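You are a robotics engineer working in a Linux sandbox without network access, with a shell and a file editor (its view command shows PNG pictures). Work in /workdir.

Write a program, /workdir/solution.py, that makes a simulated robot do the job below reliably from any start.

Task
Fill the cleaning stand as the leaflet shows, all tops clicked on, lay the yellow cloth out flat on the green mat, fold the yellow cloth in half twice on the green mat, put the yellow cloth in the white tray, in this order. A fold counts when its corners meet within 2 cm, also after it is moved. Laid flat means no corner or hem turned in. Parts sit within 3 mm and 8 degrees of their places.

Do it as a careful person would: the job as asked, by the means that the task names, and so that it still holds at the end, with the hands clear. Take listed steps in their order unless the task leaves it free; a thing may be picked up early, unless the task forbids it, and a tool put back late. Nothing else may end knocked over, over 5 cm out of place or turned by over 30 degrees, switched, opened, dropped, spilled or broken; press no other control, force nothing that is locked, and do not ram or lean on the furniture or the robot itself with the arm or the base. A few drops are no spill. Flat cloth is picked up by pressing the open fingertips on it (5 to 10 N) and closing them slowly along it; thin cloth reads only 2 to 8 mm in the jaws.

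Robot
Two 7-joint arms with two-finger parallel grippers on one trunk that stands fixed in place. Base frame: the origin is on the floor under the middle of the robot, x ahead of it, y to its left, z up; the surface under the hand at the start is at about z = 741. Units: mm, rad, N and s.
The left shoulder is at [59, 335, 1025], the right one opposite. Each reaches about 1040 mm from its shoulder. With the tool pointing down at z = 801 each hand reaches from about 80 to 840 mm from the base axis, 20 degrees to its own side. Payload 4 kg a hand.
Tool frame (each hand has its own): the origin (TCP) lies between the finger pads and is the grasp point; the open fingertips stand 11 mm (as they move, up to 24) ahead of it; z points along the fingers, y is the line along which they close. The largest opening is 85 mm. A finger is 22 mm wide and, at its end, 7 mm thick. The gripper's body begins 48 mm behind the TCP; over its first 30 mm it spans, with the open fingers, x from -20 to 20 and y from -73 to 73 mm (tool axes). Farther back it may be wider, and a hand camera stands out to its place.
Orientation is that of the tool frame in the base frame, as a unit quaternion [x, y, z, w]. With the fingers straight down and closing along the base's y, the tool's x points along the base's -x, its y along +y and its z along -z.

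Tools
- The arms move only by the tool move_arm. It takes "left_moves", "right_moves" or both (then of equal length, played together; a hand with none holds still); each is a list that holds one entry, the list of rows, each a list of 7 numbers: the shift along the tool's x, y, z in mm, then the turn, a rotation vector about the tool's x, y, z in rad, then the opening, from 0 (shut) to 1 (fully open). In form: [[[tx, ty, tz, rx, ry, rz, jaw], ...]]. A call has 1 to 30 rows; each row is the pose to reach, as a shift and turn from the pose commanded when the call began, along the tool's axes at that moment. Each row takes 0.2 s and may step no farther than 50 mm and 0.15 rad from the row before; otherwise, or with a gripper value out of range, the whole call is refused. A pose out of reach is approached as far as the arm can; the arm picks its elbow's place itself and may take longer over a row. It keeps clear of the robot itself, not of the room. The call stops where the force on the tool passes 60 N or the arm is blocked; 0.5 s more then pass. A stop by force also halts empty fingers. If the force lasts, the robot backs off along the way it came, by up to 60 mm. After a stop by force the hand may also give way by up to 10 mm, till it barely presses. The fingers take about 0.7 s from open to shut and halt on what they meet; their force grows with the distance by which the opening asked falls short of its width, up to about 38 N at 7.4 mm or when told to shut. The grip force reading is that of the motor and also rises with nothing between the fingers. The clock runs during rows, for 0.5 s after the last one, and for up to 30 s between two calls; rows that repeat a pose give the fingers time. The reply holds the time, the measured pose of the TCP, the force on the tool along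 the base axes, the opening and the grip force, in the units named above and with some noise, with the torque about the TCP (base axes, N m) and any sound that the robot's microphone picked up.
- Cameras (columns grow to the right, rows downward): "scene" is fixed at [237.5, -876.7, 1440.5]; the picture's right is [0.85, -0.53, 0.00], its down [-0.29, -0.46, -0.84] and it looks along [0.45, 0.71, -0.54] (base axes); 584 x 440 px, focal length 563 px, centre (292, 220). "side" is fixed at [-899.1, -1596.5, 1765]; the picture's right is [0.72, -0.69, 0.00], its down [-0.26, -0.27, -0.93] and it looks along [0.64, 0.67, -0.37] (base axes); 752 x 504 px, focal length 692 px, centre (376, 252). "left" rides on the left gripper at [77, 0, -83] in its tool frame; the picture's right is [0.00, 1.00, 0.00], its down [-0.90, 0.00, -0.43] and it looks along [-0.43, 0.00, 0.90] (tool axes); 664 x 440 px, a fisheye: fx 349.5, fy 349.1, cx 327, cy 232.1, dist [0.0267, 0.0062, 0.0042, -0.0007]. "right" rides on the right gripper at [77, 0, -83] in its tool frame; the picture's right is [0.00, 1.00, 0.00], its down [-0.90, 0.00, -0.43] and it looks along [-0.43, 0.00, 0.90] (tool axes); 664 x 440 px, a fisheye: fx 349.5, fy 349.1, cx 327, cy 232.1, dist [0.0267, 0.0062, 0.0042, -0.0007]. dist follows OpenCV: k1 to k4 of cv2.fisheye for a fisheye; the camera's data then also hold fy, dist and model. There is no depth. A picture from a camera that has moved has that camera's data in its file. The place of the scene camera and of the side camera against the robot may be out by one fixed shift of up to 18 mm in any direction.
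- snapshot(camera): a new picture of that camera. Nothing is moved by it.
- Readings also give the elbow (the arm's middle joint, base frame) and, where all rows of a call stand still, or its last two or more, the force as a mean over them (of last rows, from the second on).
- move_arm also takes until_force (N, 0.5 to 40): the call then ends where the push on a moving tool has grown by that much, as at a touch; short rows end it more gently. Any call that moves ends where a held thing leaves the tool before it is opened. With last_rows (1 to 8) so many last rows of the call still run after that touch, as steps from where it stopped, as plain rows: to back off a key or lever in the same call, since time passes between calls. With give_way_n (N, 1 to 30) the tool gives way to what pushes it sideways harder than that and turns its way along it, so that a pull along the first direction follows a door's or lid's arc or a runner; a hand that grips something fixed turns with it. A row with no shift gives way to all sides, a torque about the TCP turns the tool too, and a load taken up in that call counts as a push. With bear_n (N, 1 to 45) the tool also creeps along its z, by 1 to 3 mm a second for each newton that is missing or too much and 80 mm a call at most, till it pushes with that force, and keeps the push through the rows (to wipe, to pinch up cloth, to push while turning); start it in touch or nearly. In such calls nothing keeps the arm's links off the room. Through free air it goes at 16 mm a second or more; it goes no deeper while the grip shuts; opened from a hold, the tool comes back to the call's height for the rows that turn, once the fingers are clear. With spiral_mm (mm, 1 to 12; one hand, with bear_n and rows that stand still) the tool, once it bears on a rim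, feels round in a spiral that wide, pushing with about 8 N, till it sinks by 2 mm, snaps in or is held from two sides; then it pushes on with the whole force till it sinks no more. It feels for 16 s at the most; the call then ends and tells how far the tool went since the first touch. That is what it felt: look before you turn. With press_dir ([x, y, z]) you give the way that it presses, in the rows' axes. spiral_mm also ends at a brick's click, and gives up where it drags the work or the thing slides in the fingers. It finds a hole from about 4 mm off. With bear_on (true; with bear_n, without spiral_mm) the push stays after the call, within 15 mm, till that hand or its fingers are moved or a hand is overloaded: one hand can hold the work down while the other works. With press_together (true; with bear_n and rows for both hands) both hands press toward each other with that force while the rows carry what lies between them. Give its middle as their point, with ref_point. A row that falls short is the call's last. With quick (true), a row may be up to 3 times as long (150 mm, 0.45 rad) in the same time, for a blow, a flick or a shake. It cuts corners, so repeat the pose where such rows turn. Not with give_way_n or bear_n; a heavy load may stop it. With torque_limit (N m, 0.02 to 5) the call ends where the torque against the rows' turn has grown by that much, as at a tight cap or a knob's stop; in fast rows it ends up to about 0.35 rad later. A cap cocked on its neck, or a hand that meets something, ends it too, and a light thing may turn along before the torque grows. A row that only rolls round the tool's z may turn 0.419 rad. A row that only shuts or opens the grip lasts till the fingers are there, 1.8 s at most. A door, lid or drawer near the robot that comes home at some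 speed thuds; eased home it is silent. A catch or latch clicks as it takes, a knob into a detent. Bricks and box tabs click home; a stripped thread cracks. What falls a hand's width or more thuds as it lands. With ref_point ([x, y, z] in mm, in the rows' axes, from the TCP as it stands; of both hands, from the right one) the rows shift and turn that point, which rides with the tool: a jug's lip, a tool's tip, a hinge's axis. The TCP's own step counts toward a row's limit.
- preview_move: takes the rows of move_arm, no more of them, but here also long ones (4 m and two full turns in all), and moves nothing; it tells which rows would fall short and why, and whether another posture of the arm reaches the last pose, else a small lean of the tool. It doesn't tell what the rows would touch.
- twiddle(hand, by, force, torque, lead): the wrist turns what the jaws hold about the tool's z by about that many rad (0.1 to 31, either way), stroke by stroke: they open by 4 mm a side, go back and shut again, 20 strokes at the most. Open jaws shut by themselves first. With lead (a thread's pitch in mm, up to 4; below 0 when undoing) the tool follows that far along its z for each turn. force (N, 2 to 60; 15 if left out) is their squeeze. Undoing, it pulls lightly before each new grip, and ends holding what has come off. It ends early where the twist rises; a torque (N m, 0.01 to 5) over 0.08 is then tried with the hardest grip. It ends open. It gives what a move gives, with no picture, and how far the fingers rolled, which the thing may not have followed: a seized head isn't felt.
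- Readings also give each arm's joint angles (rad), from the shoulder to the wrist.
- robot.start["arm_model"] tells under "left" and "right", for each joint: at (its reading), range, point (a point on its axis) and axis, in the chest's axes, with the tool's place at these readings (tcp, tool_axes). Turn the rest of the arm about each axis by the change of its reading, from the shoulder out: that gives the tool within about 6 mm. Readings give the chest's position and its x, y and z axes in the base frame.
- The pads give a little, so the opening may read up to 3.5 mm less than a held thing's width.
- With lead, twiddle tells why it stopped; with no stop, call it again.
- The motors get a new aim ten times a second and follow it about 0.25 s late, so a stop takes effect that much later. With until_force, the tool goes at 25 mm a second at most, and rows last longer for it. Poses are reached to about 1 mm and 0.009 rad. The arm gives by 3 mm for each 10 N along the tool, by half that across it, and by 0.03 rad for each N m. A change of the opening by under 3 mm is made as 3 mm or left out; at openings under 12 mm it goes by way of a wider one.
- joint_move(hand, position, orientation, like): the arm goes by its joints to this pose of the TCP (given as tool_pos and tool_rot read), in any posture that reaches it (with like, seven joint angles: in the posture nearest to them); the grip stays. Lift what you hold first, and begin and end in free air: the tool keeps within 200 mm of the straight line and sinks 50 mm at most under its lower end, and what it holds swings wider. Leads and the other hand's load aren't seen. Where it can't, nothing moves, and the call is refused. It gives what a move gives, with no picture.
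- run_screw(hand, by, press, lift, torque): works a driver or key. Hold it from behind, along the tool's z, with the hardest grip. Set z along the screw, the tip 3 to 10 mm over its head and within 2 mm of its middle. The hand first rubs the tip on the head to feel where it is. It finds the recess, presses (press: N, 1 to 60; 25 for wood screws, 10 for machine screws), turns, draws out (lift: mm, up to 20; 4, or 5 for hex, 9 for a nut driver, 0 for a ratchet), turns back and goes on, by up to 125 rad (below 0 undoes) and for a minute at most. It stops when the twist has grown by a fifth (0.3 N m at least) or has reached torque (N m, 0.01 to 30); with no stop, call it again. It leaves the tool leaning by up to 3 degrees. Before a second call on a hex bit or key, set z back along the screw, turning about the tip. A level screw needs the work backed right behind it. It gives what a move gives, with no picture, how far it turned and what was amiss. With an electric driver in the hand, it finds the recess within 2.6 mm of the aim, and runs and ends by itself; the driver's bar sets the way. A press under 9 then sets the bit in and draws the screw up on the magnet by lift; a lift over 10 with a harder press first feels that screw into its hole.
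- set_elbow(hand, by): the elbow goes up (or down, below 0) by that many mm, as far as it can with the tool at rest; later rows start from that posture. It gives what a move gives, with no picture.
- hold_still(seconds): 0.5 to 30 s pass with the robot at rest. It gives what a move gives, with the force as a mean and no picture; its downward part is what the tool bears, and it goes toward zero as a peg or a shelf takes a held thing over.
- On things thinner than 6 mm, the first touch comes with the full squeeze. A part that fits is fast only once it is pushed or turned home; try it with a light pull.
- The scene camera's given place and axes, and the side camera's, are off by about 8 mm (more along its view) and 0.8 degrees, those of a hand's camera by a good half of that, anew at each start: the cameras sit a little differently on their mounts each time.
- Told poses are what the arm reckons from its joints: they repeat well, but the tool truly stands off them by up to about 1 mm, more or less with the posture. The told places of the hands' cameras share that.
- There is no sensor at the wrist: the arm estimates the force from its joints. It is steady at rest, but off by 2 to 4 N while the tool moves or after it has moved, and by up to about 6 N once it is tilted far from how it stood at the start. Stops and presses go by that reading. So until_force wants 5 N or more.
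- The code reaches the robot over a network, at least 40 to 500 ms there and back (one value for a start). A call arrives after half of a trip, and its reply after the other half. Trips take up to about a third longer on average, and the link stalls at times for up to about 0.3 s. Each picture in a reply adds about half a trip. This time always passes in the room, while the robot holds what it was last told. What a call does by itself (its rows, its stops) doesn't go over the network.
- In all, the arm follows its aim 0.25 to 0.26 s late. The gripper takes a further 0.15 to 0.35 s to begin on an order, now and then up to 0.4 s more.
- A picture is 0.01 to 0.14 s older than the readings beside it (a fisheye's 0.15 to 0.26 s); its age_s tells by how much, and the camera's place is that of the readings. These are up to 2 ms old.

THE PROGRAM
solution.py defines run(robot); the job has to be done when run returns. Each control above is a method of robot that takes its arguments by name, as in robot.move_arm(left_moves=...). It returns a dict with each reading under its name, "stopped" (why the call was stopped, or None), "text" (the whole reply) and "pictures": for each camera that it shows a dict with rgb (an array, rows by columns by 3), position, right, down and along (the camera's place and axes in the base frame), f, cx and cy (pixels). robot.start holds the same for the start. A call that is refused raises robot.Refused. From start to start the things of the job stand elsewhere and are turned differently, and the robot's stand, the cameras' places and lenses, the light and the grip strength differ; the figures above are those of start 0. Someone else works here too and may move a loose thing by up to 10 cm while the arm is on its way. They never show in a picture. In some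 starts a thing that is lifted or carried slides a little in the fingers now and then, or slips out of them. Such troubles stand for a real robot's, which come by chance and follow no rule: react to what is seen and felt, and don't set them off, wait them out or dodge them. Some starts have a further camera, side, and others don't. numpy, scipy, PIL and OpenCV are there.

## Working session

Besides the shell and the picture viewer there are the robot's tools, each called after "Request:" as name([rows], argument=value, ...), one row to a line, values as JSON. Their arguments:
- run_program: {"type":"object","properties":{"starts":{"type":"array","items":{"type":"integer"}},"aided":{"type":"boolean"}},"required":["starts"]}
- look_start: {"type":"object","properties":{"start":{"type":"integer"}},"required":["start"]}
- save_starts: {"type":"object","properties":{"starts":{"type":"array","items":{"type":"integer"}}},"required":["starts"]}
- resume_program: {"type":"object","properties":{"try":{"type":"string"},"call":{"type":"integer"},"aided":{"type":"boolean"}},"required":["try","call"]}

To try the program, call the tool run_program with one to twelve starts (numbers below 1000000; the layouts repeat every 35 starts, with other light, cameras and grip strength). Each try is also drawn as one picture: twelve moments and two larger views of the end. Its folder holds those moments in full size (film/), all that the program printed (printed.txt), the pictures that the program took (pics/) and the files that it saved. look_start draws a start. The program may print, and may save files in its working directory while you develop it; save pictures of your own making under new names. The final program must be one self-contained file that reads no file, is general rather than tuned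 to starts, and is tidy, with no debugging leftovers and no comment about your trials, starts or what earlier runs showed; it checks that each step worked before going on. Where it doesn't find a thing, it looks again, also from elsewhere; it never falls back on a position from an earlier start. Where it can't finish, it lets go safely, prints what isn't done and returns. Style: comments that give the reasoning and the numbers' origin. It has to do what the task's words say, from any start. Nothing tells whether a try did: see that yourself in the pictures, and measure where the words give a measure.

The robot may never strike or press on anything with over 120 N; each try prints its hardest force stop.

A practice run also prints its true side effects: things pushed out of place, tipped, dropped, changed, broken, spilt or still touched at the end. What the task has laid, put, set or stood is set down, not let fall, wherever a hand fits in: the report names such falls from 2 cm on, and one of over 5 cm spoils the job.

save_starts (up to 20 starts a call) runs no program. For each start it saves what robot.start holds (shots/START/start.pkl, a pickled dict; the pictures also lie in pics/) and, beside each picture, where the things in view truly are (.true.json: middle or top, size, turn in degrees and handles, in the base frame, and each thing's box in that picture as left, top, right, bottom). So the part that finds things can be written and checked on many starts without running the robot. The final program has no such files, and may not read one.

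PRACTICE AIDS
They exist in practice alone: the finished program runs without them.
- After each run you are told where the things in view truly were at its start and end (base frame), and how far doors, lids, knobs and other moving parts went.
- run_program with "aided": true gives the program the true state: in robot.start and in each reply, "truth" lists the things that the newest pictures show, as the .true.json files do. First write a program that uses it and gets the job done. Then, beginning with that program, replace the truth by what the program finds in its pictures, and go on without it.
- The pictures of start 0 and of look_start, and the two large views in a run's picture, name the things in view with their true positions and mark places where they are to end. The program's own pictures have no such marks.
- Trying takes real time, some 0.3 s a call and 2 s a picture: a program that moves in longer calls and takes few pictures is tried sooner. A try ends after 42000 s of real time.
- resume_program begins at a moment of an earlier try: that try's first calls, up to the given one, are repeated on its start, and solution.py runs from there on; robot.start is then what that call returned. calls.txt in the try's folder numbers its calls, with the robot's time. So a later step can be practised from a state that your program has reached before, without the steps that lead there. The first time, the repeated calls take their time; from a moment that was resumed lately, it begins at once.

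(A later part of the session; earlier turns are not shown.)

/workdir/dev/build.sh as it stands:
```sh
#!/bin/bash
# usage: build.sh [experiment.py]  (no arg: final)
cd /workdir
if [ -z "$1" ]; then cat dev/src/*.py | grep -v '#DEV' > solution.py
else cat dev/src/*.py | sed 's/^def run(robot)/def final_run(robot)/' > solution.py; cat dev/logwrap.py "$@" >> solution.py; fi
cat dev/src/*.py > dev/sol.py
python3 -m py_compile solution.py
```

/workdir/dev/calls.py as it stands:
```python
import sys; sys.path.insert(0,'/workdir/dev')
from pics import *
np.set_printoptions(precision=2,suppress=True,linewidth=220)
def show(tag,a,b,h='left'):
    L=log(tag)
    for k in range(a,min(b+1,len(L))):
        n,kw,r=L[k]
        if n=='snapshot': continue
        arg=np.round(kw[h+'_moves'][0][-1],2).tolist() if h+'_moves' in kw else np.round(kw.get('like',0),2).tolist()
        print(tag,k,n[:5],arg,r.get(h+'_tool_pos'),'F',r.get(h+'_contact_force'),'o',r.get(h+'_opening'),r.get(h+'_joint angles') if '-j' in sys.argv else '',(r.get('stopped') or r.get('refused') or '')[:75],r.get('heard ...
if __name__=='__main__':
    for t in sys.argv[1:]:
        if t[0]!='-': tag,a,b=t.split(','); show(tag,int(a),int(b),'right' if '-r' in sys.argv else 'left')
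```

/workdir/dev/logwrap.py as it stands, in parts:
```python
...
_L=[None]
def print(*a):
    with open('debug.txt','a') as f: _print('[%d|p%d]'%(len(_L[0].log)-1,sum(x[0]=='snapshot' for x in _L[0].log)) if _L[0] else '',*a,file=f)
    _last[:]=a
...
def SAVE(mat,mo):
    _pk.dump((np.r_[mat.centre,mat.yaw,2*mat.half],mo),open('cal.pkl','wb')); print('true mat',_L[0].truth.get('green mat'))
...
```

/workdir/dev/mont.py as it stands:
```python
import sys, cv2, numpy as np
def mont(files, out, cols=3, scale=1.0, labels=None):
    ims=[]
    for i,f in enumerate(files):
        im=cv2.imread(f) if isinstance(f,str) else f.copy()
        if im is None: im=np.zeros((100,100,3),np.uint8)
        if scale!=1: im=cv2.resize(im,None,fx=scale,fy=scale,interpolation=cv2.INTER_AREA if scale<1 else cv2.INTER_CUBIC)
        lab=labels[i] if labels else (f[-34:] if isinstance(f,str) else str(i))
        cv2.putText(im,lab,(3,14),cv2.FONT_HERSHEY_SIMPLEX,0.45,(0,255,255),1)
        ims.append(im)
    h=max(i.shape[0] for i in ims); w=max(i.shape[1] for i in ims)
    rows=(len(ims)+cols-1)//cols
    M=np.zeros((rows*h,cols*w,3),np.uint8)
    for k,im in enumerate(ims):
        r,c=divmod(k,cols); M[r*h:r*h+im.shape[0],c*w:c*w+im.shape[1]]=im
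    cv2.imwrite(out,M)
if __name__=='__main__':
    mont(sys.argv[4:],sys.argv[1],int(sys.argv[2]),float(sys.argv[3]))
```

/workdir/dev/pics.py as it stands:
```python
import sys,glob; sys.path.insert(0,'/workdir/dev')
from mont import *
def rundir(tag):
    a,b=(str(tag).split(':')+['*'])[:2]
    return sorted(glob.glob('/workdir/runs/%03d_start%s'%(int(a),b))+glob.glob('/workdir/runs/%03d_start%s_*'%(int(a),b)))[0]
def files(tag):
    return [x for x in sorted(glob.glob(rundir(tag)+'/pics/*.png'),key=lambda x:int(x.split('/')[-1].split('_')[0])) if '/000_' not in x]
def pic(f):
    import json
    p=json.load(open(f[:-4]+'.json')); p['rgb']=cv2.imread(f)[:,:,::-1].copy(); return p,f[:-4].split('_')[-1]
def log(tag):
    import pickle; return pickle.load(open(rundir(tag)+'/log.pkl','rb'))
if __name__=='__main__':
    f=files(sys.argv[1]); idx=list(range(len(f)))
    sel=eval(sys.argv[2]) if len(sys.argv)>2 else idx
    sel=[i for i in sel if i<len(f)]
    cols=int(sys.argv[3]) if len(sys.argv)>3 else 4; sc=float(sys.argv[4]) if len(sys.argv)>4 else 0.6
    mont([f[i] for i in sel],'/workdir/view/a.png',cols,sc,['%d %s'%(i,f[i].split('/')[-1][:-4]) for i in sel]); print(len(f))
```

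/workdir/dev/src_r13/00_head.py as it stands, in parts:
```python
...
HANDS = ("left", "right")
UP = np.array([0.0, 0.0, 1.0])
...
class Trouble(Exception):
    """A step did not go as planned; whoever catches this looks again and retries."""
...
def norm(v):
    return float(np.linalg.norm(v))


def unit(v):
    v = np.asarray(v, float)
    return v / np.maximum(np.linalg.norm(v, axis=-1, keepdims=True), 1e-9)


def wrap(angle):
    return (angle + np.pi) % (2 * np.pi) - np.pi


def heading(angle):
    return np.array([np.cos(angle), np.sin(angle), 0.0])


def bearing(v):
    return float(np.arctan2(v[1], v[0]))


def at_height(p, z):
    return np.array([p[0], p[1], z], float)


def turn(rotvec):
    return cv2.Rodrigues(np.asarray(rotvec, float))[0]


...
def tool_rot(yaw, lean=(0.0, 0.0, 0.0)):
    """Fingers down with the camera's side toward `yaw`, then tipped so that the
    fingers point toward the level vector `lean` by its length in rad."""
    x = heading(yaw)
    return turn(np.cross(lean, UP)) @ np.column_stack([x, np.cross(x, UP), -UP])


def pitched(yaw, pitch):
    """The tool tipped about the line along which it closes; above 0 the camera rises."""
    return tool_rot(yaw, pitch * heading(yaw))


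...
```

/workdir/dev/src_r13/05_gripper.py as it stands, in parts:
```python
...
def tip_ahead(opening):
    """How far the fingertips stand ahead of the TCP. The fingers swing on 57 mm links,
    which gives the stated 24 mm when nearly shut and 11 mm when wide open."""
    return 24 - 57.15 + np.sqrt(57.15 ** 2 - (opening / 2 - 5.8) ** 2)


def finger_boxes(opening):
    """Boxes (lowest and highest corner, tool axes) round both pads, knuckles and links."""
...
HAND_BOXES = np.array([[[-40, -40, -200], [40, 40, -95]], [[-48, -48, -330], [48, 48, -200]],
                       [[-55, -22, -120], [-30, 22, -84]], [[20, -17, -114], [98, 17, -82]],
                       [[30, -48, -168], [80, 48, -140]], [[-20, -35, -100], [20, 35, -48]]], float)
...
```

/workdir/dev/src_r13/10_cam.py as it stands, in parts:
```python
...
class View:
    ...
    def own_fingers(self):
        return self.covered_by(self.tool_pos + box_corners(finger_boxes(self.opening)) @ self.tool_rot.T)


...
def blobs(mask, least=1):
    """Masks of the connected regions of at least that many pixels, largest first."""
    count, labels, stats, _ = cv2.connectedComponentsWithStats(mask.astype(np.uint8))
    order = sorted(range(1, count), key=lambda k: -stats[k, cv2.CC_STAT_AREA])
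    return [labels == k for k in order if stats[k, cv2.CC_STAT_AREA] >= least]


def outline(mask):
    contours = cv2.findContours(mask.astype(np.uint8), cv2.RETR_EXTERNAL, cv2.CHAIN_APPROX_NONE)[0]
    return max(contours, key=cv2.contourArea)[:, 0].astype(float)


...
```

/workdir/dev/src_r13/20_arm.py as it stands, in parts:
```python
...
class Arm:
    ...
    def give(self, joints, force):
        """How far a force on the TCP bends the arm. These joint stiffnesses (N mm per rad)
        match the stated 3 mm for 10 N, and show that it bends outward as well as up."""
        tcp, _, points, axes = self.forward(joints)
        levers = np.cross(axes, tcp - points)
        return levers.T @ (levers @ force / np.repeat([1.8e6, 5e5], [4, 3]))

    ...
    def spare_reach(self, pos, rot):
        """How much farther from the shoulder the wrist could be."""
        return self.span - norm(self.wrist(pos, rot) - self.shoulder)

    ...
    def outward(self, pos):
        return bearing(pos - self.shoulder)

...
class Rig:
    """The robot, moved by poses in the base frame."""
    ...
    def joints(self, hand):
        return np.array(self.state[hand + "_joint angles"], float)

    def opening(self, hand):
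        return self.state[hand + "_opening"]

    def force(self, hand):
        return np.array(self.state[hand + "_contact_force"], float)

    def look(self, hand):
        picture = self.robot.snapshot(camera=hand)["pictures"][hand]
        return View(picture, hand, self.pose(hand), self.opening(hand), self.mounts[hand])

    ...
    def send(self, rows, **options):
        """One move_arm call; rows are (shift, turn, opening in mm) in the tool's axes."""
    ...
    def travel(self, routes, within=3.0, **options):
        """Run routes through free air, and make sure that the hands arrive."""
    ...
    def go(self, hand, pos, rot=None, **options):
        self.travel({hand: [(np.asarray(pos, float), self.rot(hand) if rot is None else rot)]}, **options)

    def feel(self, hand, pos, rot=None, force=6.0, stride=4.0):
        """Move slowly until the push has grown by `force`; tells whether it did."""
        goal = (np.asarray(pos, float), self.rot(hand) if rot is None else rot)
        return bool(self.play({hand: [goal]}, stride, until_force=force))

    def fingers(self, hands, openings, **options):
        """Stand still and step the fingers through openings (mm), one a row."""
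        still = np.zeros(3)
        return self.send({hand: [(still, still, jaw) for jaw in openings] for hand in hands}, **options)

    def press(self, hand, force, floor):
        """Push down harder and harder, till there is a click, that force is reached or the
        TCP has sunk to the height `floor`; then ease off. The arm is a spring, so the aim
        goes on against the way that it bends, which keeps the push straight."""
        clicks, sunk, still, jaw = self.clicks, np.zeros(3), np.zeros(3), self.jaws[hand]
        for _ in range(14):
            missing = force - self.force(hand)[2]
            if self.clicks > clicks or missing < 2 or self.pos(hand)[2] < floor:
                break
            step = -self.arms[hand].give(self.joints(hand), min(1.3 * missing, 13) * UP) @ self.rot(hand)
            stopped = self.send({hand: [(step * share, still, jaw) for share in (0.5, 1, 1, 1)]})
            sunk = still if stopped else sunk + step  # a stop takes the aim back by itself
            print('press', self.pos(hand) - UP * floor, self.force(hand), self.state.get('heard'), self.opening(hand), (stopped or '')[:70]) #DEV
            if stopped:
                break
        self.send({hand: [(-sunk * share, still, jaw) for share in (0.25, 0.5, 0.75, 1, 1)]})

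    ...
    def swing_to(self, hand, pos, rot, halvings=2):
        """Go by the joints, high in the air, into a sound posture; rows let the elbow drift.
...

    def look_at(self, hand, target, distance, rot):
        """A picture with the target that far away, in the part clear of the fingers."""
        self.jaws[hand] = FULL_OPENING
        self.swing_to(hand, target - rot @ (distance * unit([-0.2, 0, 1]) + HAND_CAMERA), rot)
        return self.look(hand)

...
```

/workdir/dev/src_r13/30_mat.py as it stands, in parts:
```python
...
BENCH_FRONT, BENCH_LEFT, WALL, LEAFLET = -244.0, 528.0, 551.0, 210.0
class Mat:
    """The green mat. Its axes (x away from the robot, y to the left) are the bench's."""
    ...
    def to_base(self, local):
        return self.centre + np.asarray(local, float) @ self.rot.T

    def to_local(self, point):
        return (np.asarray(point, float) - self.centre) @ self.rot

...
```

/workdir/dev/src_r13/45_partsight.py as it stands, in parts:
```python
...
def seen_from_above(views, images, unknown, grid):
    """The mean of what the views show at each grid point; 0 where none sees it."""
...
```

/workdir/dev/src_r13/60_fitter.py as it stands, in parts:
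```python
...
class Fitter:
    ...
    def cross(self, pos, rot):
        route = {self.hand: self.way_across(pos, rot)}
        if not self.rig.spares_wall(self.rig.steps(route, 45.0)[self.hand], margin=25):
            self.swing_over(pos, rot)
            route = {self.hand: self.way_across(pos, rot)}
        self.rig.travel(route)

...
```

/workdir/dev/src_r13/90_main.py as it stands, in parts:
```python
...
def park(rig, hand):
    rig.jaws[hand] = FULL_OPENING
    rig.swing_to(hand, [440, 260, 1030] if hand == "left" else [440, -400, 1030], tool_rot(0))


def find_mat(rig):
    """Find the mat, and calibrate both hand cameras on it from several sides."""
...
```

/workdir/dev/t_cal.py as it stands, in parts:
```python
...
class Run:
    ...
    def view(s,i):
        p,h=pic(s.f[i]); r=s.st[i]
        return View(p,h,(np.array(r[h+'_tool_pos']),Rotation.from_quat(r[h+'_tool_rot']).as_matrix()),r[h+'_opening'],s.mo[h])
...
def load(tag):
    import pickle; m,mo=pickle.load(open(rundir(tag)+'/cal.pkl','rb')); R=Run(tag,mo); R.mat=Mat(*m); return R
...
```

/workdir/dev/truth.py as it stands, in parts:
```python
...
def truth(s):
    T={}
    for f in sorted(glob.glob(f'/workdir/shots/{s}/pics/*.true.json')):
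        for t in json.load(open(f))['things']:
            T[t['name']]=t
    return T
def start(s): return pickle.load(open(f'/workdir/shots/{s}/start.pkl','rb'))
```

View /workdir/view/a.png

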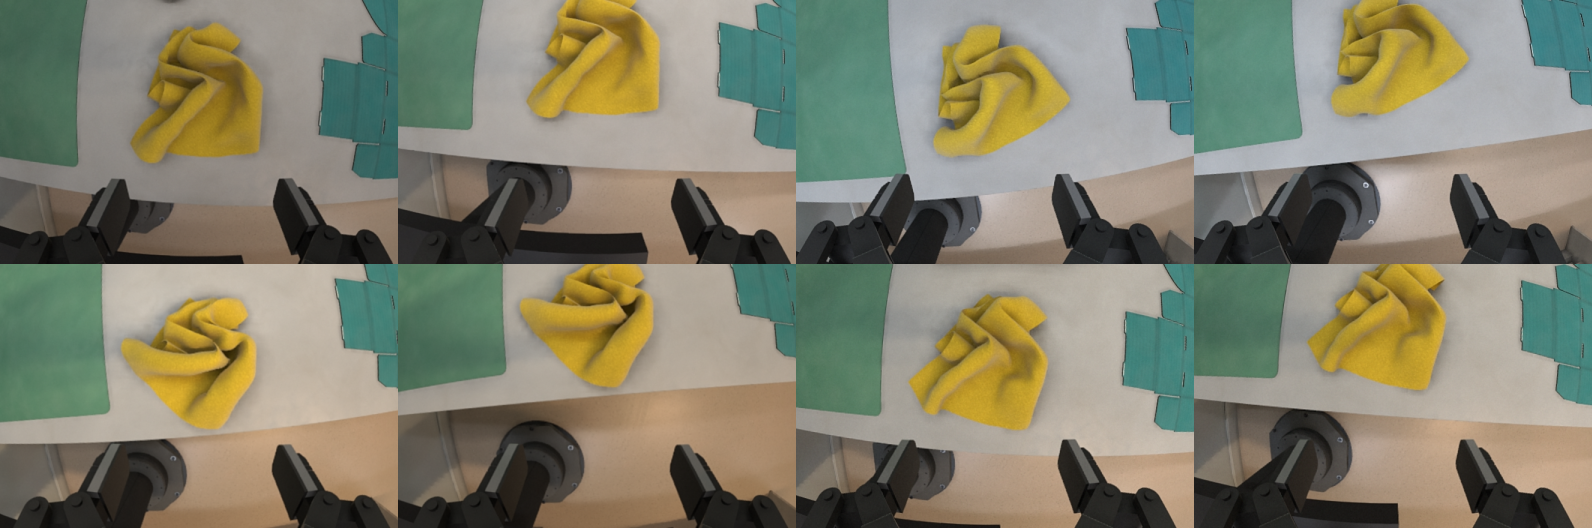

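```bash
cd /workdir && rm -rf .git && python3 - <<'E'
p='dev/src/20_arm.py'; s=open(p).read()
s=s.replace("""        clicks, sunk, still, jaw = self.clicks, np.zeros(3), np.zeros(3), self.jaws[hand]
""","""        clicks, start, jaw = self.clicks, self.pos(hand), self.jaws[hand]
        sunk = still = np.zeros(3)
""")
s=s.replace("""            step = -self.arms[hand].give(self.joints(hand), min(1.3 * missing, 13) * UP) @ self.rot(hand)
""","""            bend = self.arms[hand].give(self.joints(hand), min(2 * missing, 16) * UP)
            step = -(bend + at_height(self.pos(hand) - start, 0)) @ self.rot(hand)
""")
s=s.replace("goes on against the way that it bends, which keeps the push straight.","goes on against the way that it bends or has strayed, which keeps the push straight.")
open(p,'w').write(s)
E
cat > dev/src/70_clothsight.py <<'E'

# ---------------------------------------------------------------- seeing the cloth

def yellowness(view):
    """From -1 to 1, and 0 half way across the cloth's edge."""
    red, green_part, blue = cv2.split(cv2.GaussianBlur(view.colour, (0, 0), 0.7))
    return np.clip(4 * ((np.minimum(red, green_part) - blue) / (green_part + 0.03) - 0.42), -1, 1)


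class Patch:
    """The cloth as seen from above, in the mat's axes: its outline and the points within."""

    def __init__(self, views, unknown, mat):
        x, y = np.meshgrid(np.arange(BENCH_FRONT - 20, 460), np.arange(-620, BENCH_LEFT), indexing="ij")
        grid = np.dstack([x, y, np.ones_like(x)])
        found = blobs(seen_from_above(views, [yellowness(view) for view in views], unknown, mat.to_base(grid)) > 0, 1500)
        if not found:
            raise Trouble("the yellow cloth is not in view")
        self.points = grid[ndimage.binary_fill_holes(found[0])] * [1, 1, 0]
        columns, rows = outline(found[0]).astype(int).T
        self.outline = grid[rows, columns] * [1, 1, 0]
        self.area, self.middle = len(self.points), self.points.mean(axis=0)

    def farthest(self, direction):
        return self.outline[np.argmax(self.outline @ direction)]

    def inward(self, point, radius=45):
        return unit(self.points[np.linalg.norm(self.points - point, axis=1) < radius].mean(axis=0) - point)

E
cat > dev/src/80_folder.py <<'E'

# ---------------------------------------------------------------- handling the cloth

SIDES = {"left": 1, "right": -1}


class Folder:
    """Spreads, folds and puts away the cloth. Places are in the mat's axes."""

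    def __init__(self, rig, mat):
        self.rig, self.mat = rig, mat

    def pose(self, tips, rot):
        """The tool's pose with the shut fingertips' lowest edge at `tips`."""
        return self.mat.to_base(tips) - tip_ahead(0) * rot[:, 2] + UP * (10 * abs(rot[2, 0]) + 7 * abs(rot[2, 1])), rot

    def tips(self, hand):
        pos, rot = self.rig.pose(hand)
        return (pos - self.pose(np.zeros(3), rot)[0]) @ self.mat.rot

    def reaching(self, hand, tips, rot):
        """That pose, with the fingers tipped away from the shoulder as far as the reach demands."""
        arm = self.rig.arms[hand]
        axis = np.cross(heading(arm.outward(self.mat.to_base(tips))), UP)
        for lean in np.arange(0, 1.2, 0.02):
            pose = self.pose(tips, turn(axis * lean) @ rot)
            if arm.spare_reach(*pose) > 25:
                break
        return pose

    def see(self, hand, places, distance=380):
        views, unknown = [], []
        other = HANDS[hand == "left"]
        for place in places:
            target = self.mat.to_base(place)
            views.append(self.rig.look_at(hand, target, distance, pitched(self.rig.arms[hand].outward(target), 0.25)))
            pos, rot = self.rig.pose(other)
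            boxes = np.vstack([HAND_BOXES, finger_boxes(self.rig.opening(other))])
            unknown.append(views[-1].own_fingers())
        return Patch(views, unknown, self.mat)

    def pinch(self, hand, point, closing, opening=32, pitch=0.0, above=60):
        rig = self.rig
        out = rig.arms[hand].outward(self.mat.to_base(point))
        yaw = out + wrap(2 * (self.mat.yaw + closing + np.pi / 2 - out)) / 2
        while rig.arms[hand].spare_reach(*self.pose(point + above * UP, pitched(yaw, pitch))) < 15 and pitch < 0.8:
            pitch += 0.05
        pos, rot = self.pose(point, pitched(yaw, pitch))
        rig.jaws[hand] = opening
        rig.swing_to(hand, pos + 140 * UP, rot)
        rig.go(hand, pos + 15 * UP, rot)
        rig.look(hand) #DEV
        rig.feel(hand, pos - 12 * UP, rot, stride=4)
        z = self.tips(hand)[2] #DEV
        rig.fingers([hand], [*np.linspace(opening, 0, 10), 0, 0], bear_n=7, press_dir=(-UP @ rot).tolist())
        print('pinch', hand, point, 'yaw %.2f pitch %.2f' % (yaw, pitch), 'z %.1f' % z, self.tips(hand), rig.opening(hand), rig.force(hand)) #DEV
        rig.look(hand) #DEV

    def carry(self, paths, rots=None, stride=30):
        """Move fingertips along paths; a hand keeps its turn unless `rots` gives one for each point."""
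        rig = self.rig
        routes = {hand: [self.reaching(hand, tips, rot) for tips, rot in
                         zip(path, (rots or {}).get(hand, itertools.repeat(rig.rot(hand))))] for hand, path in paths.items()}
        rig.travel(routes, within=8, stride=stride)

    def release(self, hands, opening=45):
        self.rig.fingers(hands, [15, opening])
        self.carry({hand: [self.tips(hand) + 40 * UP, self.tips(hand) + 140 * UP] for hand in hands})

E
cat >> dev/logwrap.py <<'E'
def CLOTH(mat,label='',snap=True):
    if snap: _L[0].snapshot(camera='scene')
    t=_L[0].truth.get('yellow cloth')
    if not t: return None
    c=mat.to_local(np.array(t['own_corners'])); print('CLOTH',label,np.round(c).astype(int).tolist(),t.get('lies_open'),'t',[x[2]['time_s'] for x in _L[0].log if 'time_s' in x[2]][-1]); return c
E
cat > dev/e4.py <<'E'

def main(robot):
    rig=Rig(robot); mat=find_mat(rig); F=Folder(rig,mat); V=lambda *a:np.array(a,float)
    park(rig,'left')
    P=F.see('right',[V(-95,-370,0)],330); CLOTH(mat,'heap')
    G=P.outline[np.argmax(np.linalg.norm(P.outline-P.middle,axis=1))]; d=P.inward(G)
    F.pinch('right',G+28*d,bearing(d),opening=40)
    R0=tool_rot(mat.yaw); X=-80
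    F.carry({'right':[at_height(P.middle,200),V(X,-330,420),V(X,90,420)]},{'right':[rig.rot('right'),R0,R0]}); CLOTH(mat,'hang G')
    F.carry({'right':[V(X,50,340),V(X,-130,160),V(X,-300,25)]},{'right':[R0]*3}); CLOTH(mat,'laid G')
    F.release(['right']); park(rig,'right')
    P=F.see('left',[V(X,0,0)]); A=P.farthest(V(0,1,0)); d=P.inward(A); print('A',A,d)
    F.pinch('left',A+28*d,bearing(d))
    F.carry({'left':[V(X,-50,250),V(X,-170,420)]},{'left':[rig.rot('left'),R0]}); CLOTH(mat,'hang A')
    F.carry({'left':[V(X,-140,345),V(X,40,170),V(X,200,50)]},{'left':[R0]*3}); CLOTH(mat,'laid A')
    P=F.see('right',[V(X,-130,0)],330); C=P.farthest(V(0,-1,0)); d=P.inward(C); print('C',C,d)
    near=P.outline[abs(np.linalg.norm(P.outline-C,axis=1)-80)<1.5]; Q=near[np.argmin(near[:,0])]; n=P.inward(Q,25)
    F.pinch('right',Q+14*n,bearing(Q-C))
    rr={'left':[R0]*3,'right':[rig.rot('right')]*3}
    F.carry({'left':[V(X,160,200),V(-170,150,270)],'right':[V(X,-130,200),V(-170,-150,270)]},rr); CLOTH(mat,'hang AP')
    F.carry({h:[V(-150,150*s,200),V(-50,150*s,100),V(60,150*s,15)] for h,s in SIDES.items()},rr); CLOTH(mat,'laid AP')
    F.release(HANDS); park(rig,'left'); P=F.see('right',[V(-30,0,0)]); CLOTH(mat,'free')
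E
dev/build.sh dev/e4.py
```

```text
(no output)
```

Request:
run_program(starts=[0,3], aided=true)

```text
start 0: the program ran to its end; ended at 238 s after 112 calls; force stops 0; side effects: none; picture: runs/014_start0/film.png
truly, at the start (base frame, mm): screen spray bottle middle [447.0, 433.0, 783.0], turned -11.0 degrees; dust blower bulb middle [584.0, 410.0, 780.0], turned -148.0 degrees; glue remover bottle middle [454.0, 357.0, 773.0], turned -65.0 degrees; swab tube middle [455.0, 510.0, 776.0], turned -33.0 degrees; lens brush middle [438.0, 301.0, 774.0], turned -79.0 degrees; spray cap middle [518.0, 258.0, 752.0], turned 13.0 degrees; blower nozzle middle [590.0, 303.0, 747.0], turned -52.0 degrees; dropper cap middle [519.0, 337.0, 748.0], turned -89.0 degrees; swab cap middle [444.0, 252.0, 748.0], turned 75.0 degrees; yellow cloth middle [495.0, -374.0, 758.0], its own corners [[580.0, -338.0, 740.0], [553.0, -418.0, 740.0], [424.0, -395.0, 740.0], [416.0, -272.0, 740.0]], 29% lying open; green mat top [586.0, 11.0, 741.0], turned -93.0 degrees; tray top [771.0, -354.0, 743.0], turned -55.0 degrees; cleaning stand middle [675.0, 336.0, 754.0], turned -93.0 degrees
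truly, at the end (base frame, mm): screen spray bottle middle [447.0, 433.0, 783.0], turned -11.0 degrees; dust blower bulb middle [584.0, 410.0, 780.0], turned -148.0 degrees; glue remover bottle middle [454.0, 357.0, 773.0], turned -65.0 degrees; swab tube middle [455.0, 510.0, 776.0], turned -33.0 degrees; lens brush middle [438.0, 301.0, 774.0], turned -79.0 degrees; spray cap middle [518.0, 258.0, 752.0], turned 13.0 degrees; blower nozzle middle [590.0, 303.0, 747.0], turned -52.0 degrees; dropper cap middle [519.0, 337.0, 748.0], turned -89.0 degrees; swab cap middle [444.0, 252.0, 748.0], turned 75.0 degrees; yellow cloth middle [635.0, 9.0, 748.0], its own corners [[557.0, 45.0, 742.0], [648.0, 172.0, 745.0], [488.0, -32.0, 742.0], [624.0, -156.0, 742.0]], 52% lying open; green mat top [586.0, 11.0, 741.0], turned -93.0 degrees; tray top [771.0, -354.0, 743.0], turned -55.0 degrees; cleaning stand middle [675.0, 336.0, 754.0], turned -93.0 degrees
truly, parts that move: teal mailer left inner wall turns from 90 (shut) to 0 (open) degrees: 0 at the start, 0 to 0 on the way, 0 at the end; teal mailer left wall top turns from 90 (shut) to 0 (open) degrees: 0 at the start, 0 to 0 on the way, 0 at the end; teal mailer left outer wall turns from 90 (shut) to 0 (open) degrees: 0 at the start, 0 to 0 on the way, 0 at the end; teal mailer left front ear turns from 90 (shut) to 0 (open) degrees: -0 at the start, -0 to -0 on the way, -0 at the end; teal mailer left back ear turns from 90 (shut) to 0 (open) degrees: 0 at the start, 0 to 0 on the way, 0 at the end
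real 291 s; CLOTH free [[-32, 33, 1], [52, 165, 4], [-96, -48, 1], [47, -164, 1]] 0.52 t 237.8

start 3: the program ran to its end; ended at 211 s after 102 calls; force stops 0; side effects: cl cloth is still touched; picture: runs/014_start3/film.png
truly, at the start (base frame, mm): screen spray bottle middle [626.0, 523.0, 776.0], turned -57.0 degrees; dust blower bulb middle [513.0, 400.0, 772.0], turned -139.0 degrees; glue remover bottle middle [613.0, 465.0, 766.0], turned -98.0 degrees; swab tube middle [442.0, 405.0, 769.0], turned -31.0 degrees; lens brush middle [594.0, 351.0, 766.0], turned -121.0 degrees; spray cap middle [433.0, 309.0, 745.0], turned 65.0 degrees; blower nozzle middle [508.0, 323.0, 740.0], turned 141.0 degrees; dropper cap middle [546.0, 504.0, 740.0], turned -163.0 degrees; swab cap middle [587.0, 278.0, 741.0], turned 51.0 degrees; yellow cloth middle [577.0, -286.0, 751.0], its own corners [[658.0, -273.0, 733.0], [633.0, -355.0, 739.0], [512.0, -277.0, 733.0], [597.0, -187.0, 733.0]], 26% lying open; green mat top [669.0, 61.0, 734.0], turned -85.0 degrees; tray top [875.0, -299.0, 736.0], turned -96.0 degrees; cleaning stand middle [708.0, 397.0, 747.0], turned -85.0 degrees
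truly, at the end (base frame, mm): screen spray bottle middle [626.0, 523.0, 776.0], turned -57.0 degrees; dust blower bulb middle [513.0, 400.0, 772.0], turned -139.0 degrees; glue remover bottle middle [613.0, 465.0, 766.0], turned -98.0 degrees; swab tube middle [442.0, 405.0, 769.0], turned -31.0 degrees; lens brush middle [594.0, 351.0, 766.0], turned -121.0 degrees; spray cap middle [433.0, 309.0, 745.0], turned 65.0 degrees; blower nozzle middle [508.0, 323.0, 740.0], turned 141.0 degrees; dropper cap middle [546.0, 504.0, 740.0], turned -163.0 degrees; swab cap middle [587.0, 278.0, 741.0], turned 51.0 degrees; yellow cloth middle [504.0, 44.0, 914.0], its own corners [[522.0, 184.0, 777.0], [461.0, 150.0, 986.0], [454.0, -88.0, 996.0], [530.0, -88.0, 792.0]], 21% lying open; green mat top [669.0, 61.0, 734.0], turned -85.0 degrees; tray top [875.0, -299.0, 736.0], turned -96.0 degrees; cleaning stand middle [708.0, 397.0, 747.0], turned -85.0 degrees
truly, parts that move: teal mailer left inner wall turns from 90 (shut) to 0 (open) degrees: 0 at the start, 0 to 0 on the way, 0 at the end; teal mailer left front ear turns from 90 (shut) to 0 (open) degrees: -0 at the start, -0 to -0 on the way, -0 at the end; teal mailer left wall top turns from 90 (shut) to 0 (open) degrees: 0 at the start, 0 to 0 on the way, 0 at the end; teal mailer left outer wall turns from 90 (shut) to 0 (open) degrees: 0 at the start, 0 to 0 on the way, 0 at the end
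pped)
<run_path>.Trouble: stopped in row 3 (left hand): the arm was blocked; the commanded pose is now the measured one

real 250 s;
```

```bash
cd /workdir && for s in 0 3; do grep -v "^ \|mat" runs/014_start$s/debug.txt | cut -c1-170; done; python3 dev/pics.py 14:0 "[15,17,18,19,21,22,23,24,26,27,28,29]" 4 0.62
```

```text
[60|p16] CLOTH heap [[14, -348, -1], [-8, -429, -1], [-138, -414, -1], [-153, -292, -1]] 0.29 t 134.5
[66|p17] pinch right [-148.82 -324.85    0.  ] yaw 0.56 pitch 0.00 z -0.9 [-148.27 -324.56    0.44] 4.0 [ 1.7 -0.2  7.1]
[70|p19] CLOTH hang G [[-25, 79, 194], [-65, 42, 82], [-78, 146, 214], [-61, 104, 423]] 0.15 t 162.1
[72|p20] CLOTH laid G [[12, -98, 1], [-92, -16, 10], [-67, -87, 17], [-63, -287, 20]] 0.48 t 167.5
[79|p21] A [-87. -16.   0.] [-0.13 -0.99  0.  ]
[85|p22] pinch left [-90.73 -43.75   0.  ] yaw -0.19 pitch 0.00 z 1.9 [-89.74 -45.36   2.42] 2.8 [ 0.3 -0.5  7.7]
[88|p24] CLOTH hang A [[-78, -110, 241], [-82, -158, 404], [-101, -164, 164], [-41, -211, 99]] 0.14 t 195.6
[90|p25] CLOTH laid A [[-58, 56, 1], [-86, 211, 37], [-125, -6, 1], [-75, -123, 1]] 0.41 t 200.8
[93|p26] C [ -77. -121.    0.] [0.06 1.   0.  ]
[99|p27] pinch right [-109.11  -56.78    0.  ] yaw 0.55 pitch 0.00 z 1.4 [-107.59  -55.55    2.21] 2.8 [0.9 3.  7.4]
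[102|p29] CLOTH hang AP [[-132, 33, 120], [-177, 162, 259], [-183, -44, 114], [-170, -174, 215]] 0.27 t 221.4
[104|p30] CLOTH laid AP [[-24, 33, 1], [53, 164, 8], [-89, -44, 1], [36, -159, 1]] 0.48 t 225.3
[112|p32] CLOTH free [[-32, 33, 1], [52, 165, 4], [-96, -48, 1], [47, -164, 1]] 0.52 t 237.8
[60|p16] CLOTH heap [[-41, -331, -1], [-74, -411, 5], [-187, -322, -1], [-94, -240, -1]] 0.26 t 130.1
[66|p17] pinch right [-117.03 -252.23    0.  ] yaw -0.43 pitch 0.00 z -0.0 [-115.91 -252.59    0.83] 4.1 [-1.3 -0.7  7. ]
[70|p19] CLOTH hang G [[-97, 149, 198], [-34, 54, 81], [-67, 169, 220], [-77, 88, 440]] 0.15 t 155.2
[72|p20] CLOTH laid G [[-116, -78, 2], [-57, -5, 1], [-99, -92, 4], [-76, -300, 37]] 0.48 t 160.2
[79|p21] A [-42.   6.   0.] [-0.31 -0.95  0.  ]
[85|p22] pinch left [-50.72 -20.61   0.  ] yaw -0.23 pitch 0.00 z 1.9 [-49.22 -19.34   2.85] 4.3 [-0.3  0.3  2.3]
[88|p24] CLOTH hang A [[-47, -216, 209], [-93, -171, 397], [-138, -117, 182], [-87, -132, 85]] 0.15 t 186.0
[90|p25] CLOTH laid A [[43, 9, 1], [-99, 199, 28], [-136, -25, 1], [-64, -108, 1]] 0.44 t 190.8
[93|p26] C [ -56. -110.    0.] [0.21 0.98 0.  ]
[99|p27] pinch right [-89.5  -26.13   0.  ] yaw 0.59 pitch 0.00 z 2.5 [-87.46 -24.67   2.37] 2.0 [-0.2 -1.9  7.1]
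[102|p28] Traceback (most recent call last):
<run_path>.Trouble: stopped in row 3 (left hand): the arm was blocked; the commanded pose is now the measured one

32
```

View /workdir/view/a.png

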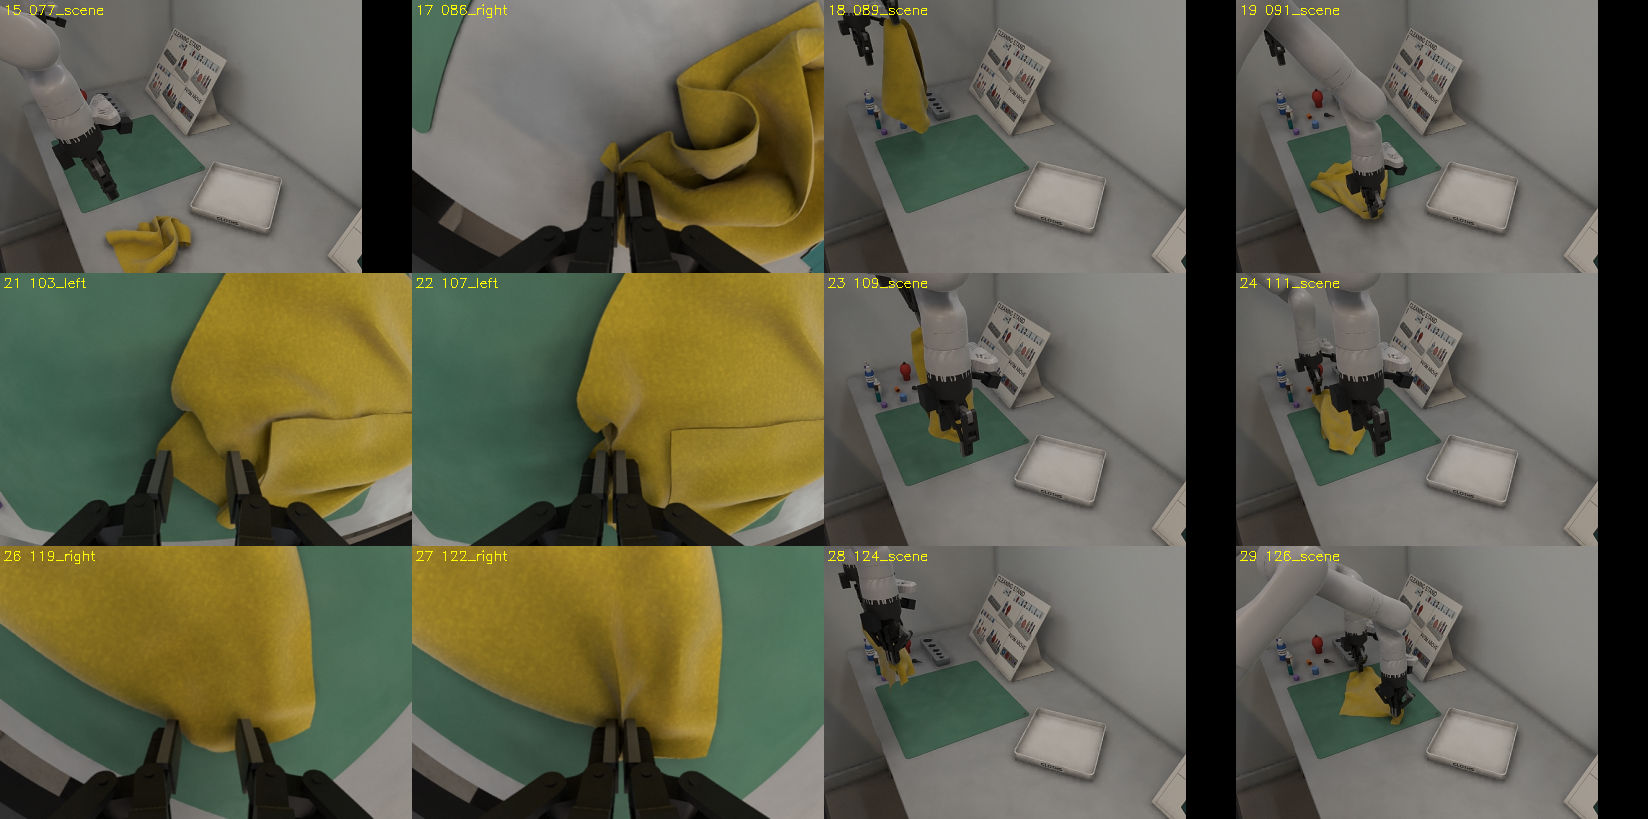

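```bash
cd /workdir && cat > dev/mp.py <<'E'
import sys; sys.path.insert(0,'/workdir/dev')
from pics import *
# mp.py cols scale RUN:START,i,j,k ...
F=[];N=[]
for a in sys.argv[3:]:
    t,*ix=a.split(','); f=files(t)
    for i in map(int,ix):
        if i<len(f): F.append(f[i]); N.append('%s %d'%(t,i%len(f)))
mont(F,'/workdir/view/a.png',int(sys.argv[1]),float(sys.argv[2]),N)
E
python3 dev/mp.py 3 0.8 14:0,20,25,30 14:3,20,25,21;  python3 dev/calls.py -j 14:3,100,102 | cut -c1-220;  python3 dev/calls.py -j -r 14:3,100,102 | cut -c1-220
```

```text
14:3 101 move_ [-90.26, 50.69, -219.47, 0.0, 0.0, -0.01, 0.0] [483.9, 165.2, 1030.2] F [5.1, -30.5, -1.7] o 2.4 [0.424, 0.346, 0.148, 1.491, -0.126, 1.29, -0.346]  
14:3 102 move_ [4.93, -29.12, 0.46, 0.07, 0.01, 0.0, 0.0] [479.3, 160.5, 1030.6] F [1.3, -9.4, -1.3] o 2.0 [0.405, 0.347, 0.134, 1.487, -0.152, 1.304, -0.356] stopped in row 3 (left hand): the arm was blocked; the comman
14:3 101 move_ [-128.89, 71.6, -269.09, -0.0, -0.0, 0.0, 0.0] [506.6, -81.7, 1025.4] F [-2.8, 31.8, -1.0] o 2.4 [0.314, 0.506, -0.278, 1.274, 0.093, 1.358, 0.047]  
14:3 102 move_ [-7.87, 22.03, -3.46, -0.05, -0.01, 0.03, 0.0] [497.9, -77.9, 1028.9] F [-2.1, 10.2, -0.6] o 2.0 [0.297, 0.497, -0.283, 1.281, 0.044, 1.365, 0.031] stopped in row 3 (left hand): the arm was blocked; the co
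```

View /workdir/view/a.png

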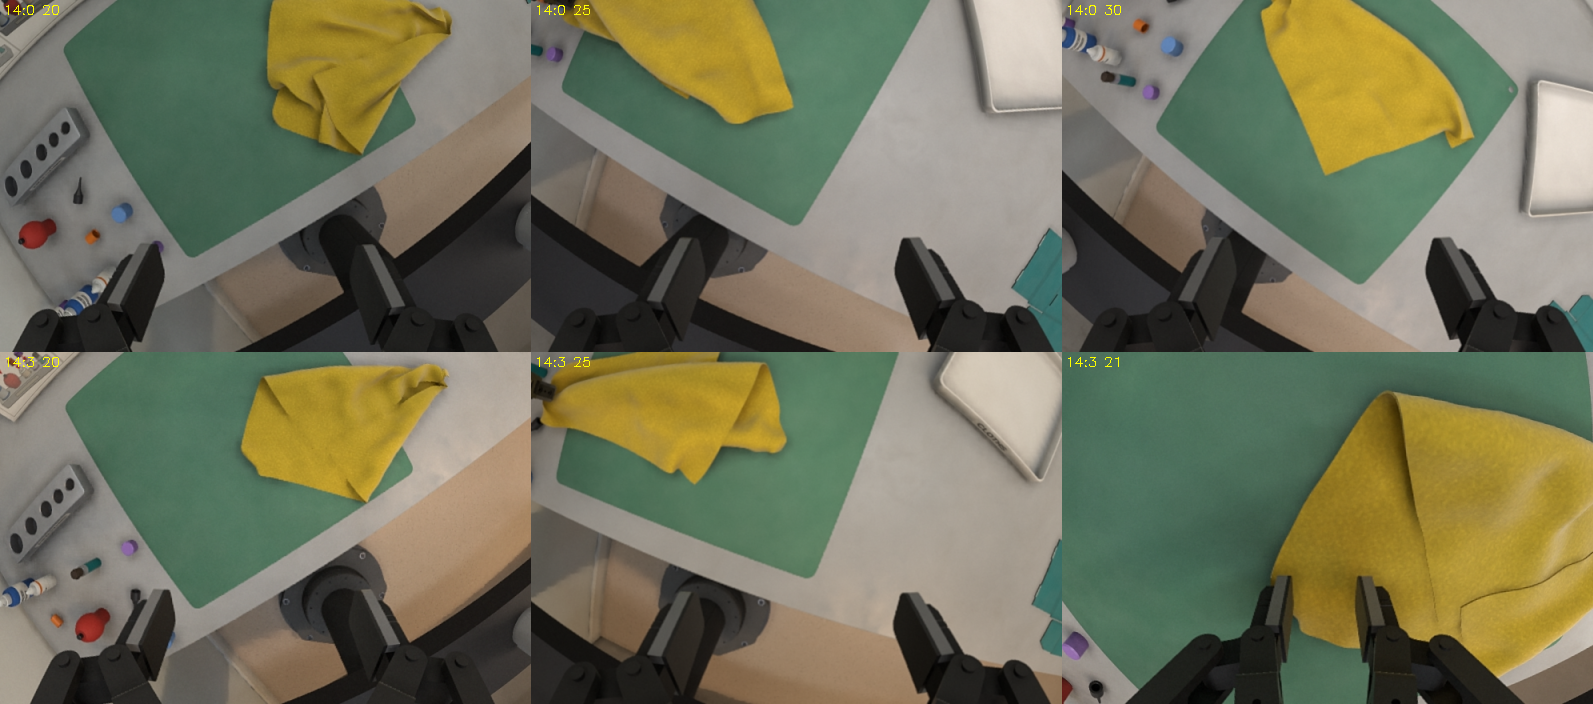

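```bash
cd /workdir
cat > dev/res.sh <<'E'
#!/bin/bash
# res.sh RUN:START exp.py : build with that run's calibration embedded
cd /workdir; python3 - "$1" > dev/_res.py <<'P'
import sys,pickle; sys.path.insert(0,'dev')
from pics import *
t=sys.argv[1]; s=log(t)[0][2]; m,mo=pickle.load(open(rundir(t)+'/cal.pkl','rb'))
print('''
def setup(robot):
    robot.start=dict(robot.start); robot.start['arm_model']=%r; robot.log[0][2]['arm_model']=robot.start['arm_model']
    rig=Rig(robot); mat=Mat(*%r); rig.mounts={h:np.array(v) for h,v in %r.items()}
    rig.wall_y = min(mat.to_base([x, WALL, 0])[1] for x in (-450, -150)); SAVE(mat,rig.mounts)
    for h in HANDS: rig.jaws[h]=0 if rig.opening(h)<12 else rig.opening(h)
    return rig,mat
'''%(s['arm_model'],m.tolist(),{h:v.tolist() for h,v in mo.items()}))
P
dev/build.sh dev/_res.py "${@:2}"
E
python3 - <<'E'
p='dev/src/20_arm.py'; s=open(p).read()
s=s.replace('''    def look_at(self, hand, target, distance, rot):
        """A picture with the target that far away, in the part clear of the fingers."""''','''    def look_at(self, hand, target, distance, rot, slant=0.2):
        """A picture with the target that far away, in the part clear of the fingers;
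        a slant of 0.48 would put it in the middle."""''').replace("unit([-0.2, 0, 1])","unit([-slant, 0, 1])")
open(p,'w').write(s)
p='dev/src/80_folder.py'; s=open(p).read()
a=s.index("    def see("); b=s.index("    def carry(")
s=s[:a]+'''    def see(self, hand, places, distance=380):
        views = [self.rig.look_at(hand, self.mat.to_base(place), distance, pitched(self.mat.yaw, 0.35), 0.36)
                 for place in places]
        return Patch(views, [view.own_fingers() for view in views], self.mat)

    def pinch(self, hand, point, inward, opening=26, pitch=0.0):
        """The outer finger is set on `point` and gathers the cloth against the inner one."""
        rig = self.rig
        middle = point + inward * opening / 2
        out = rig.arms[hand].outward(self.mat.to_base(point))
        yaw = self.mat.yaw + SIDES[hand] * np.pi / 2 + wrap(2 * bearing(inward)) / 2
        for _ in range(20):
            if rig.arms[hand].spare_reach(*self.pose(middle + 40 * UP, pitched(yaw, pitch))) < 15:
                pitch += 0.05 * np.sign(np.cos(yaw - out))
        pos, rot = self.pose(middle, pitched(yaw, pitch))
        rig.jaws[hand] = opening
        rig.swing_to(hand, pos + 140 * UP, rot)
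        rig.go(hand, pos + 15 * UP, rot)
        rig.feel(hand, pos - 12 * UP, rot, stride=4)
        rig.look(hand); z = self.tips(hand)[2] #DEV
        stroke = (self.mat.rot @ inward) @ rot * (opening - 3) / 2
        rig.send({hand: [(stroke * share, np.zeros(3), opening * (1 - share)) for share in (0, *np.linspace(0, 1, 10), 1, 1)]},
                 bear_n=7, press_dir=(-UP @ rot).tolist())
        print('pinch', hand, point, 'yaw %.2f pitch %.2f' % (yaw, pitch), 'z %.1f' % z, self.tips(hand), rig.opening(hand), rig.force(hand)) #DEV
        rig.look(hand) #DEV

'''+s[b:]
open(p,'w').write(s)
E
cat > dev/e5.py <<'E'

def main(robot):
    rig,mat=setup(robot); F=Folder(rig,mat); V=lambda *a:np.array(a,float)
    P=F.see('right',[V(-30,0,0)]); c=CLOTH(mat,'start'); print(robot.truth['yellow cloth'])
    D=P.farthest(V(-1,0,0)); A=c[1]*[1,1,0]; e1=unit(A-D); e2=np.cross(e1,UP); print(D,A,e2)
    F.pinch('right',D+14*e1+10*e2,e2); F.pinch('left',A-14*e1+10*e2,e2)
    w=norm(F.tips('left')-F.tips('right'))/2; print('w',w)
    R={h:tool_rot(mat.yaw+s*np.pi/2) for h,s in SIDES.items()}
    def both(path): F.carry({h:[V(x,w*s,z) for x,z in path] for h,s in SIDES.items()},{h:[R[h]]*len(path) for h in HANDS}); print(*[(F.tips(h),rig.force(h),rig.opening(h)) for h in HANDS])
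    F.carry({h:[F.tips(h)+120*UP] for h in HANDS})
    both([(-240,275)]); CLOTH(mat,'hang'); rig.look('right')
    both([(-230,245),(-100,190),(50,45),(80,12)]); CLOTH(mat,'laid'); rig.look('right'); rig.look('left')
    both([(85,2)])
    rig.fingers(HANDS,[15,45,45]); rig.look('right'); rig.look('left')
    F.release(HANDS); park(rig,'left'); P=F.see('right',[V(-30,0,0)]); CLOTH(mat,'free'); print(P.area)
E
dev/res.sh 14:0 dev/e5.py; tail -3 runs/014_start0/calls.txt | cut -c1-150
```

```text
110 237.8 s move_arm
111 237.9 s snapshot
112 238.3 s snapshotbash: dev/res.sh: Permission denied
```

```bash
cd /workdir && chmod +x dev/res.sh && dev/res.sh 14:0 dev/e5.py
```

```text
(no output)
```

Request:
resume_program(try="014_start0", call=110, aided=true)

```text
start 0: the program ran to its end; ended at 306 s after 38 calls; force stops 0; side effects: none; picture: runs/015_start0/film.png
truly, at the start (base frame, mm): screen spray bottle middle [447.0, 433.0, 783.0], turned -11.0 degrees; dust blower bulb middle [584.0, 410.0, 780.0], turned -148.0 degrees; glue remover bottle middle [454.0, 357.0, 773.0], turned -65.0 degrees; swab tube middle [455.0, 510.0, 776.0], turned -33.0 degrees; lens brush middle [438.0, 301.0, 774.0], turned -79.0 degrees; spray cap middle [518.0, 258.0, 752.0], turned 13.0 degrees; blower nozzle middle [590.0, 303.0, 747.0], turned -52.0 degrees; dropper cap middle [519.0, 337.0, 748.0], turned -89.0 degrees; swab cap middle [444.0, 252.0, 748.0], turned 75.0 degrees; yellow cloth middle [495.0, -374.0, 758.0], its own corners [[580.0, -338.0, 740.0], [553.0, -418.0, 740.0], [424.0, -395.0, 740.0], [416.0, -272.0, 740.0]], 29% lying open; green mat top [586.0, 11.0, 741.0], turned -93.0 degrees; tray top [771.0, -354.0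, 743.0], turned -55.0 degrees; cleaning stand middle [675.0, 336.0, 754.0], turned -93.0 degrees
truly, at the end (base frame, mm): screen spray bottle middle [447.0, 433.0, 783.0], turned -11.0 degrees; dust blower bulb middle [584.0, 410.0, 780.0], turned -148.0 degrees; glue remover bottle middle [454.0, 357.0, 773.0], turned -65.0 degrees; swab tube middle [455.0, 510.0, 776.0], turned -33.0 degrees; lens brush middle [438.0, 301.0, 774.0], turned -79.0 degrees; spray cap middle [518.0, 258.0, 752.0], turned 13.0 degrees; blower nozzle middle [590.0, 303.0, 747.0], turned -52.0 degrees; dropper cap middle [519.0, 337.0, 748.0], turned -89.0 degrees; swab cap middle [444.0, 252.0, 748.0], turned 75.0 degrees; yellow cloth middle [532.0, 114.0, 752.0], its own corners [[464.0, 188.0, 742.0], [638.0, 114.0, 750.0], [445.0, 121.0, 760.0], [480.0, 69.0, 743.0]], 37% lying open; green mat top [586.0, 11.0, 741.0], turned -93.0 degrees; tray top [771.0, -354.0, 743.0], turned -55.0 degrees; cleaning stand middle [675.0, 336.0, 754.0], turned -93.0 degrees
truly, parts that move: teal mailer left inner wall turns from 90 (shut) to 0 (open) degrees: 0 at the start, 0 to 0 on the way, 0 at the end; teal mailer left wall top turns from 90 (shut) to 0 (open) degrees: 0 at the start, 0 to 0 on the way, 0 at the end; teal mailer left outer wall turns from 90 (shut) to 0 (open) degrees: 0 at the start, 0 to 0 on the way, 0 at the end; teal mailer left front ear turns from 90 (shut) to 0 (open) degrees: -0 at the start, -0 to -0 on the way, -0 at the end
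real 132 s; 32852
```

```bash
cd /workdir && cut -c1-330 runs/015_start0/debug.txt; python3 dev/mp.py 4 0.6 15:0,0,2,3,4,5,6,8,9,10,12,13
```

```text
[0|p0] true mat {'name': 'green mat', 'top': [586.0, 11.0, 741.0], 'size': [392.0, 392.0], 'yaw': -93.0}
[4|p2] CLOTH start [[-32, 33, 1], [52, 165, 4], [-96, -48, 1], [47, -164, 1]] 0.52 t 242.3
[4|p2] {'name': 'yellow cloth', 'centre': [635.0, 9.0, 748.0], 'corners': [[705.0, 156.0, 753.0], [625.0, 167.0, 756.0], [488.0, -32.0, 742.0], [649.0, -169.0, 746.0]], 'top_z': 772.0, 'own_corners': [[557.0, 45.0, 742.0], [648.0, 172.0, 745.0], [488.0, -32.0, 742.0], [624.0, -156.0, 742.0]], 'lies_open': 0.52}
[4|p2] [-95. -48.   0.] [ 51.74 165.19   0.  ] [ 0.82 -0.57  0.  ]
[10|p3] pinch right [-78.83 -42.14   0.  ] yaw -2.23 pitch 0.00 z 1.9 [-59.44 -54.13   1.75] 0.0 [-1.8  1.   8. ]
[17|p5] pinch left [ 52.04 147.99   0.  ] yaw 0.91 pitch 0.00 z 3.5 [ 71.49 135.34   3.27] 2.4 [-2.3  0.7  8. ]
[18|p6] w 115.16607949048978
[20|p6] (array([-240.38,  115.44,  273.39]), array([ 1. , -1.2, -1.2]), 2.0) (array([-240.81, -115.89,  274.77]), array([1.5, 0.2, 0.8]), 0.0)
[21|p7] CLOTH hang [[-208, 151, 42], [-263, 118, 257], [-265, 113, 44], [-110, 53, 2]] 0.18 t 277.0
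[23|p8] (array([ 79.46, 112.92,  11.87]), array([-0.1,  0.5,  3. ]), 2.4) (array([  80.08, -116.92,   10.79]), array([ 0.7, -2.3,  0.8]), 0.0)
[24|p9] CLOTH laid [[-133, 170, 1], [55, 110, 11], [-148, 103, 19], [-110, 52, 2]] 0.37 t 281.8
[27|p11] (array([ 85.35, 114.91,   4.74]), array([-0.8,  0.2,  5.3]), 2.0) (array([  85.11, -114.38,    2.17]), array([ 0.9, -0.6,  0.7]), 0.0)
[38|p15] CLOTH free [[-133, 170, 1], [45, 107, 9], [-148, 102, 19], [-110, 52, 2]] 0.37 t 305.3
[38|p15] 32852
```

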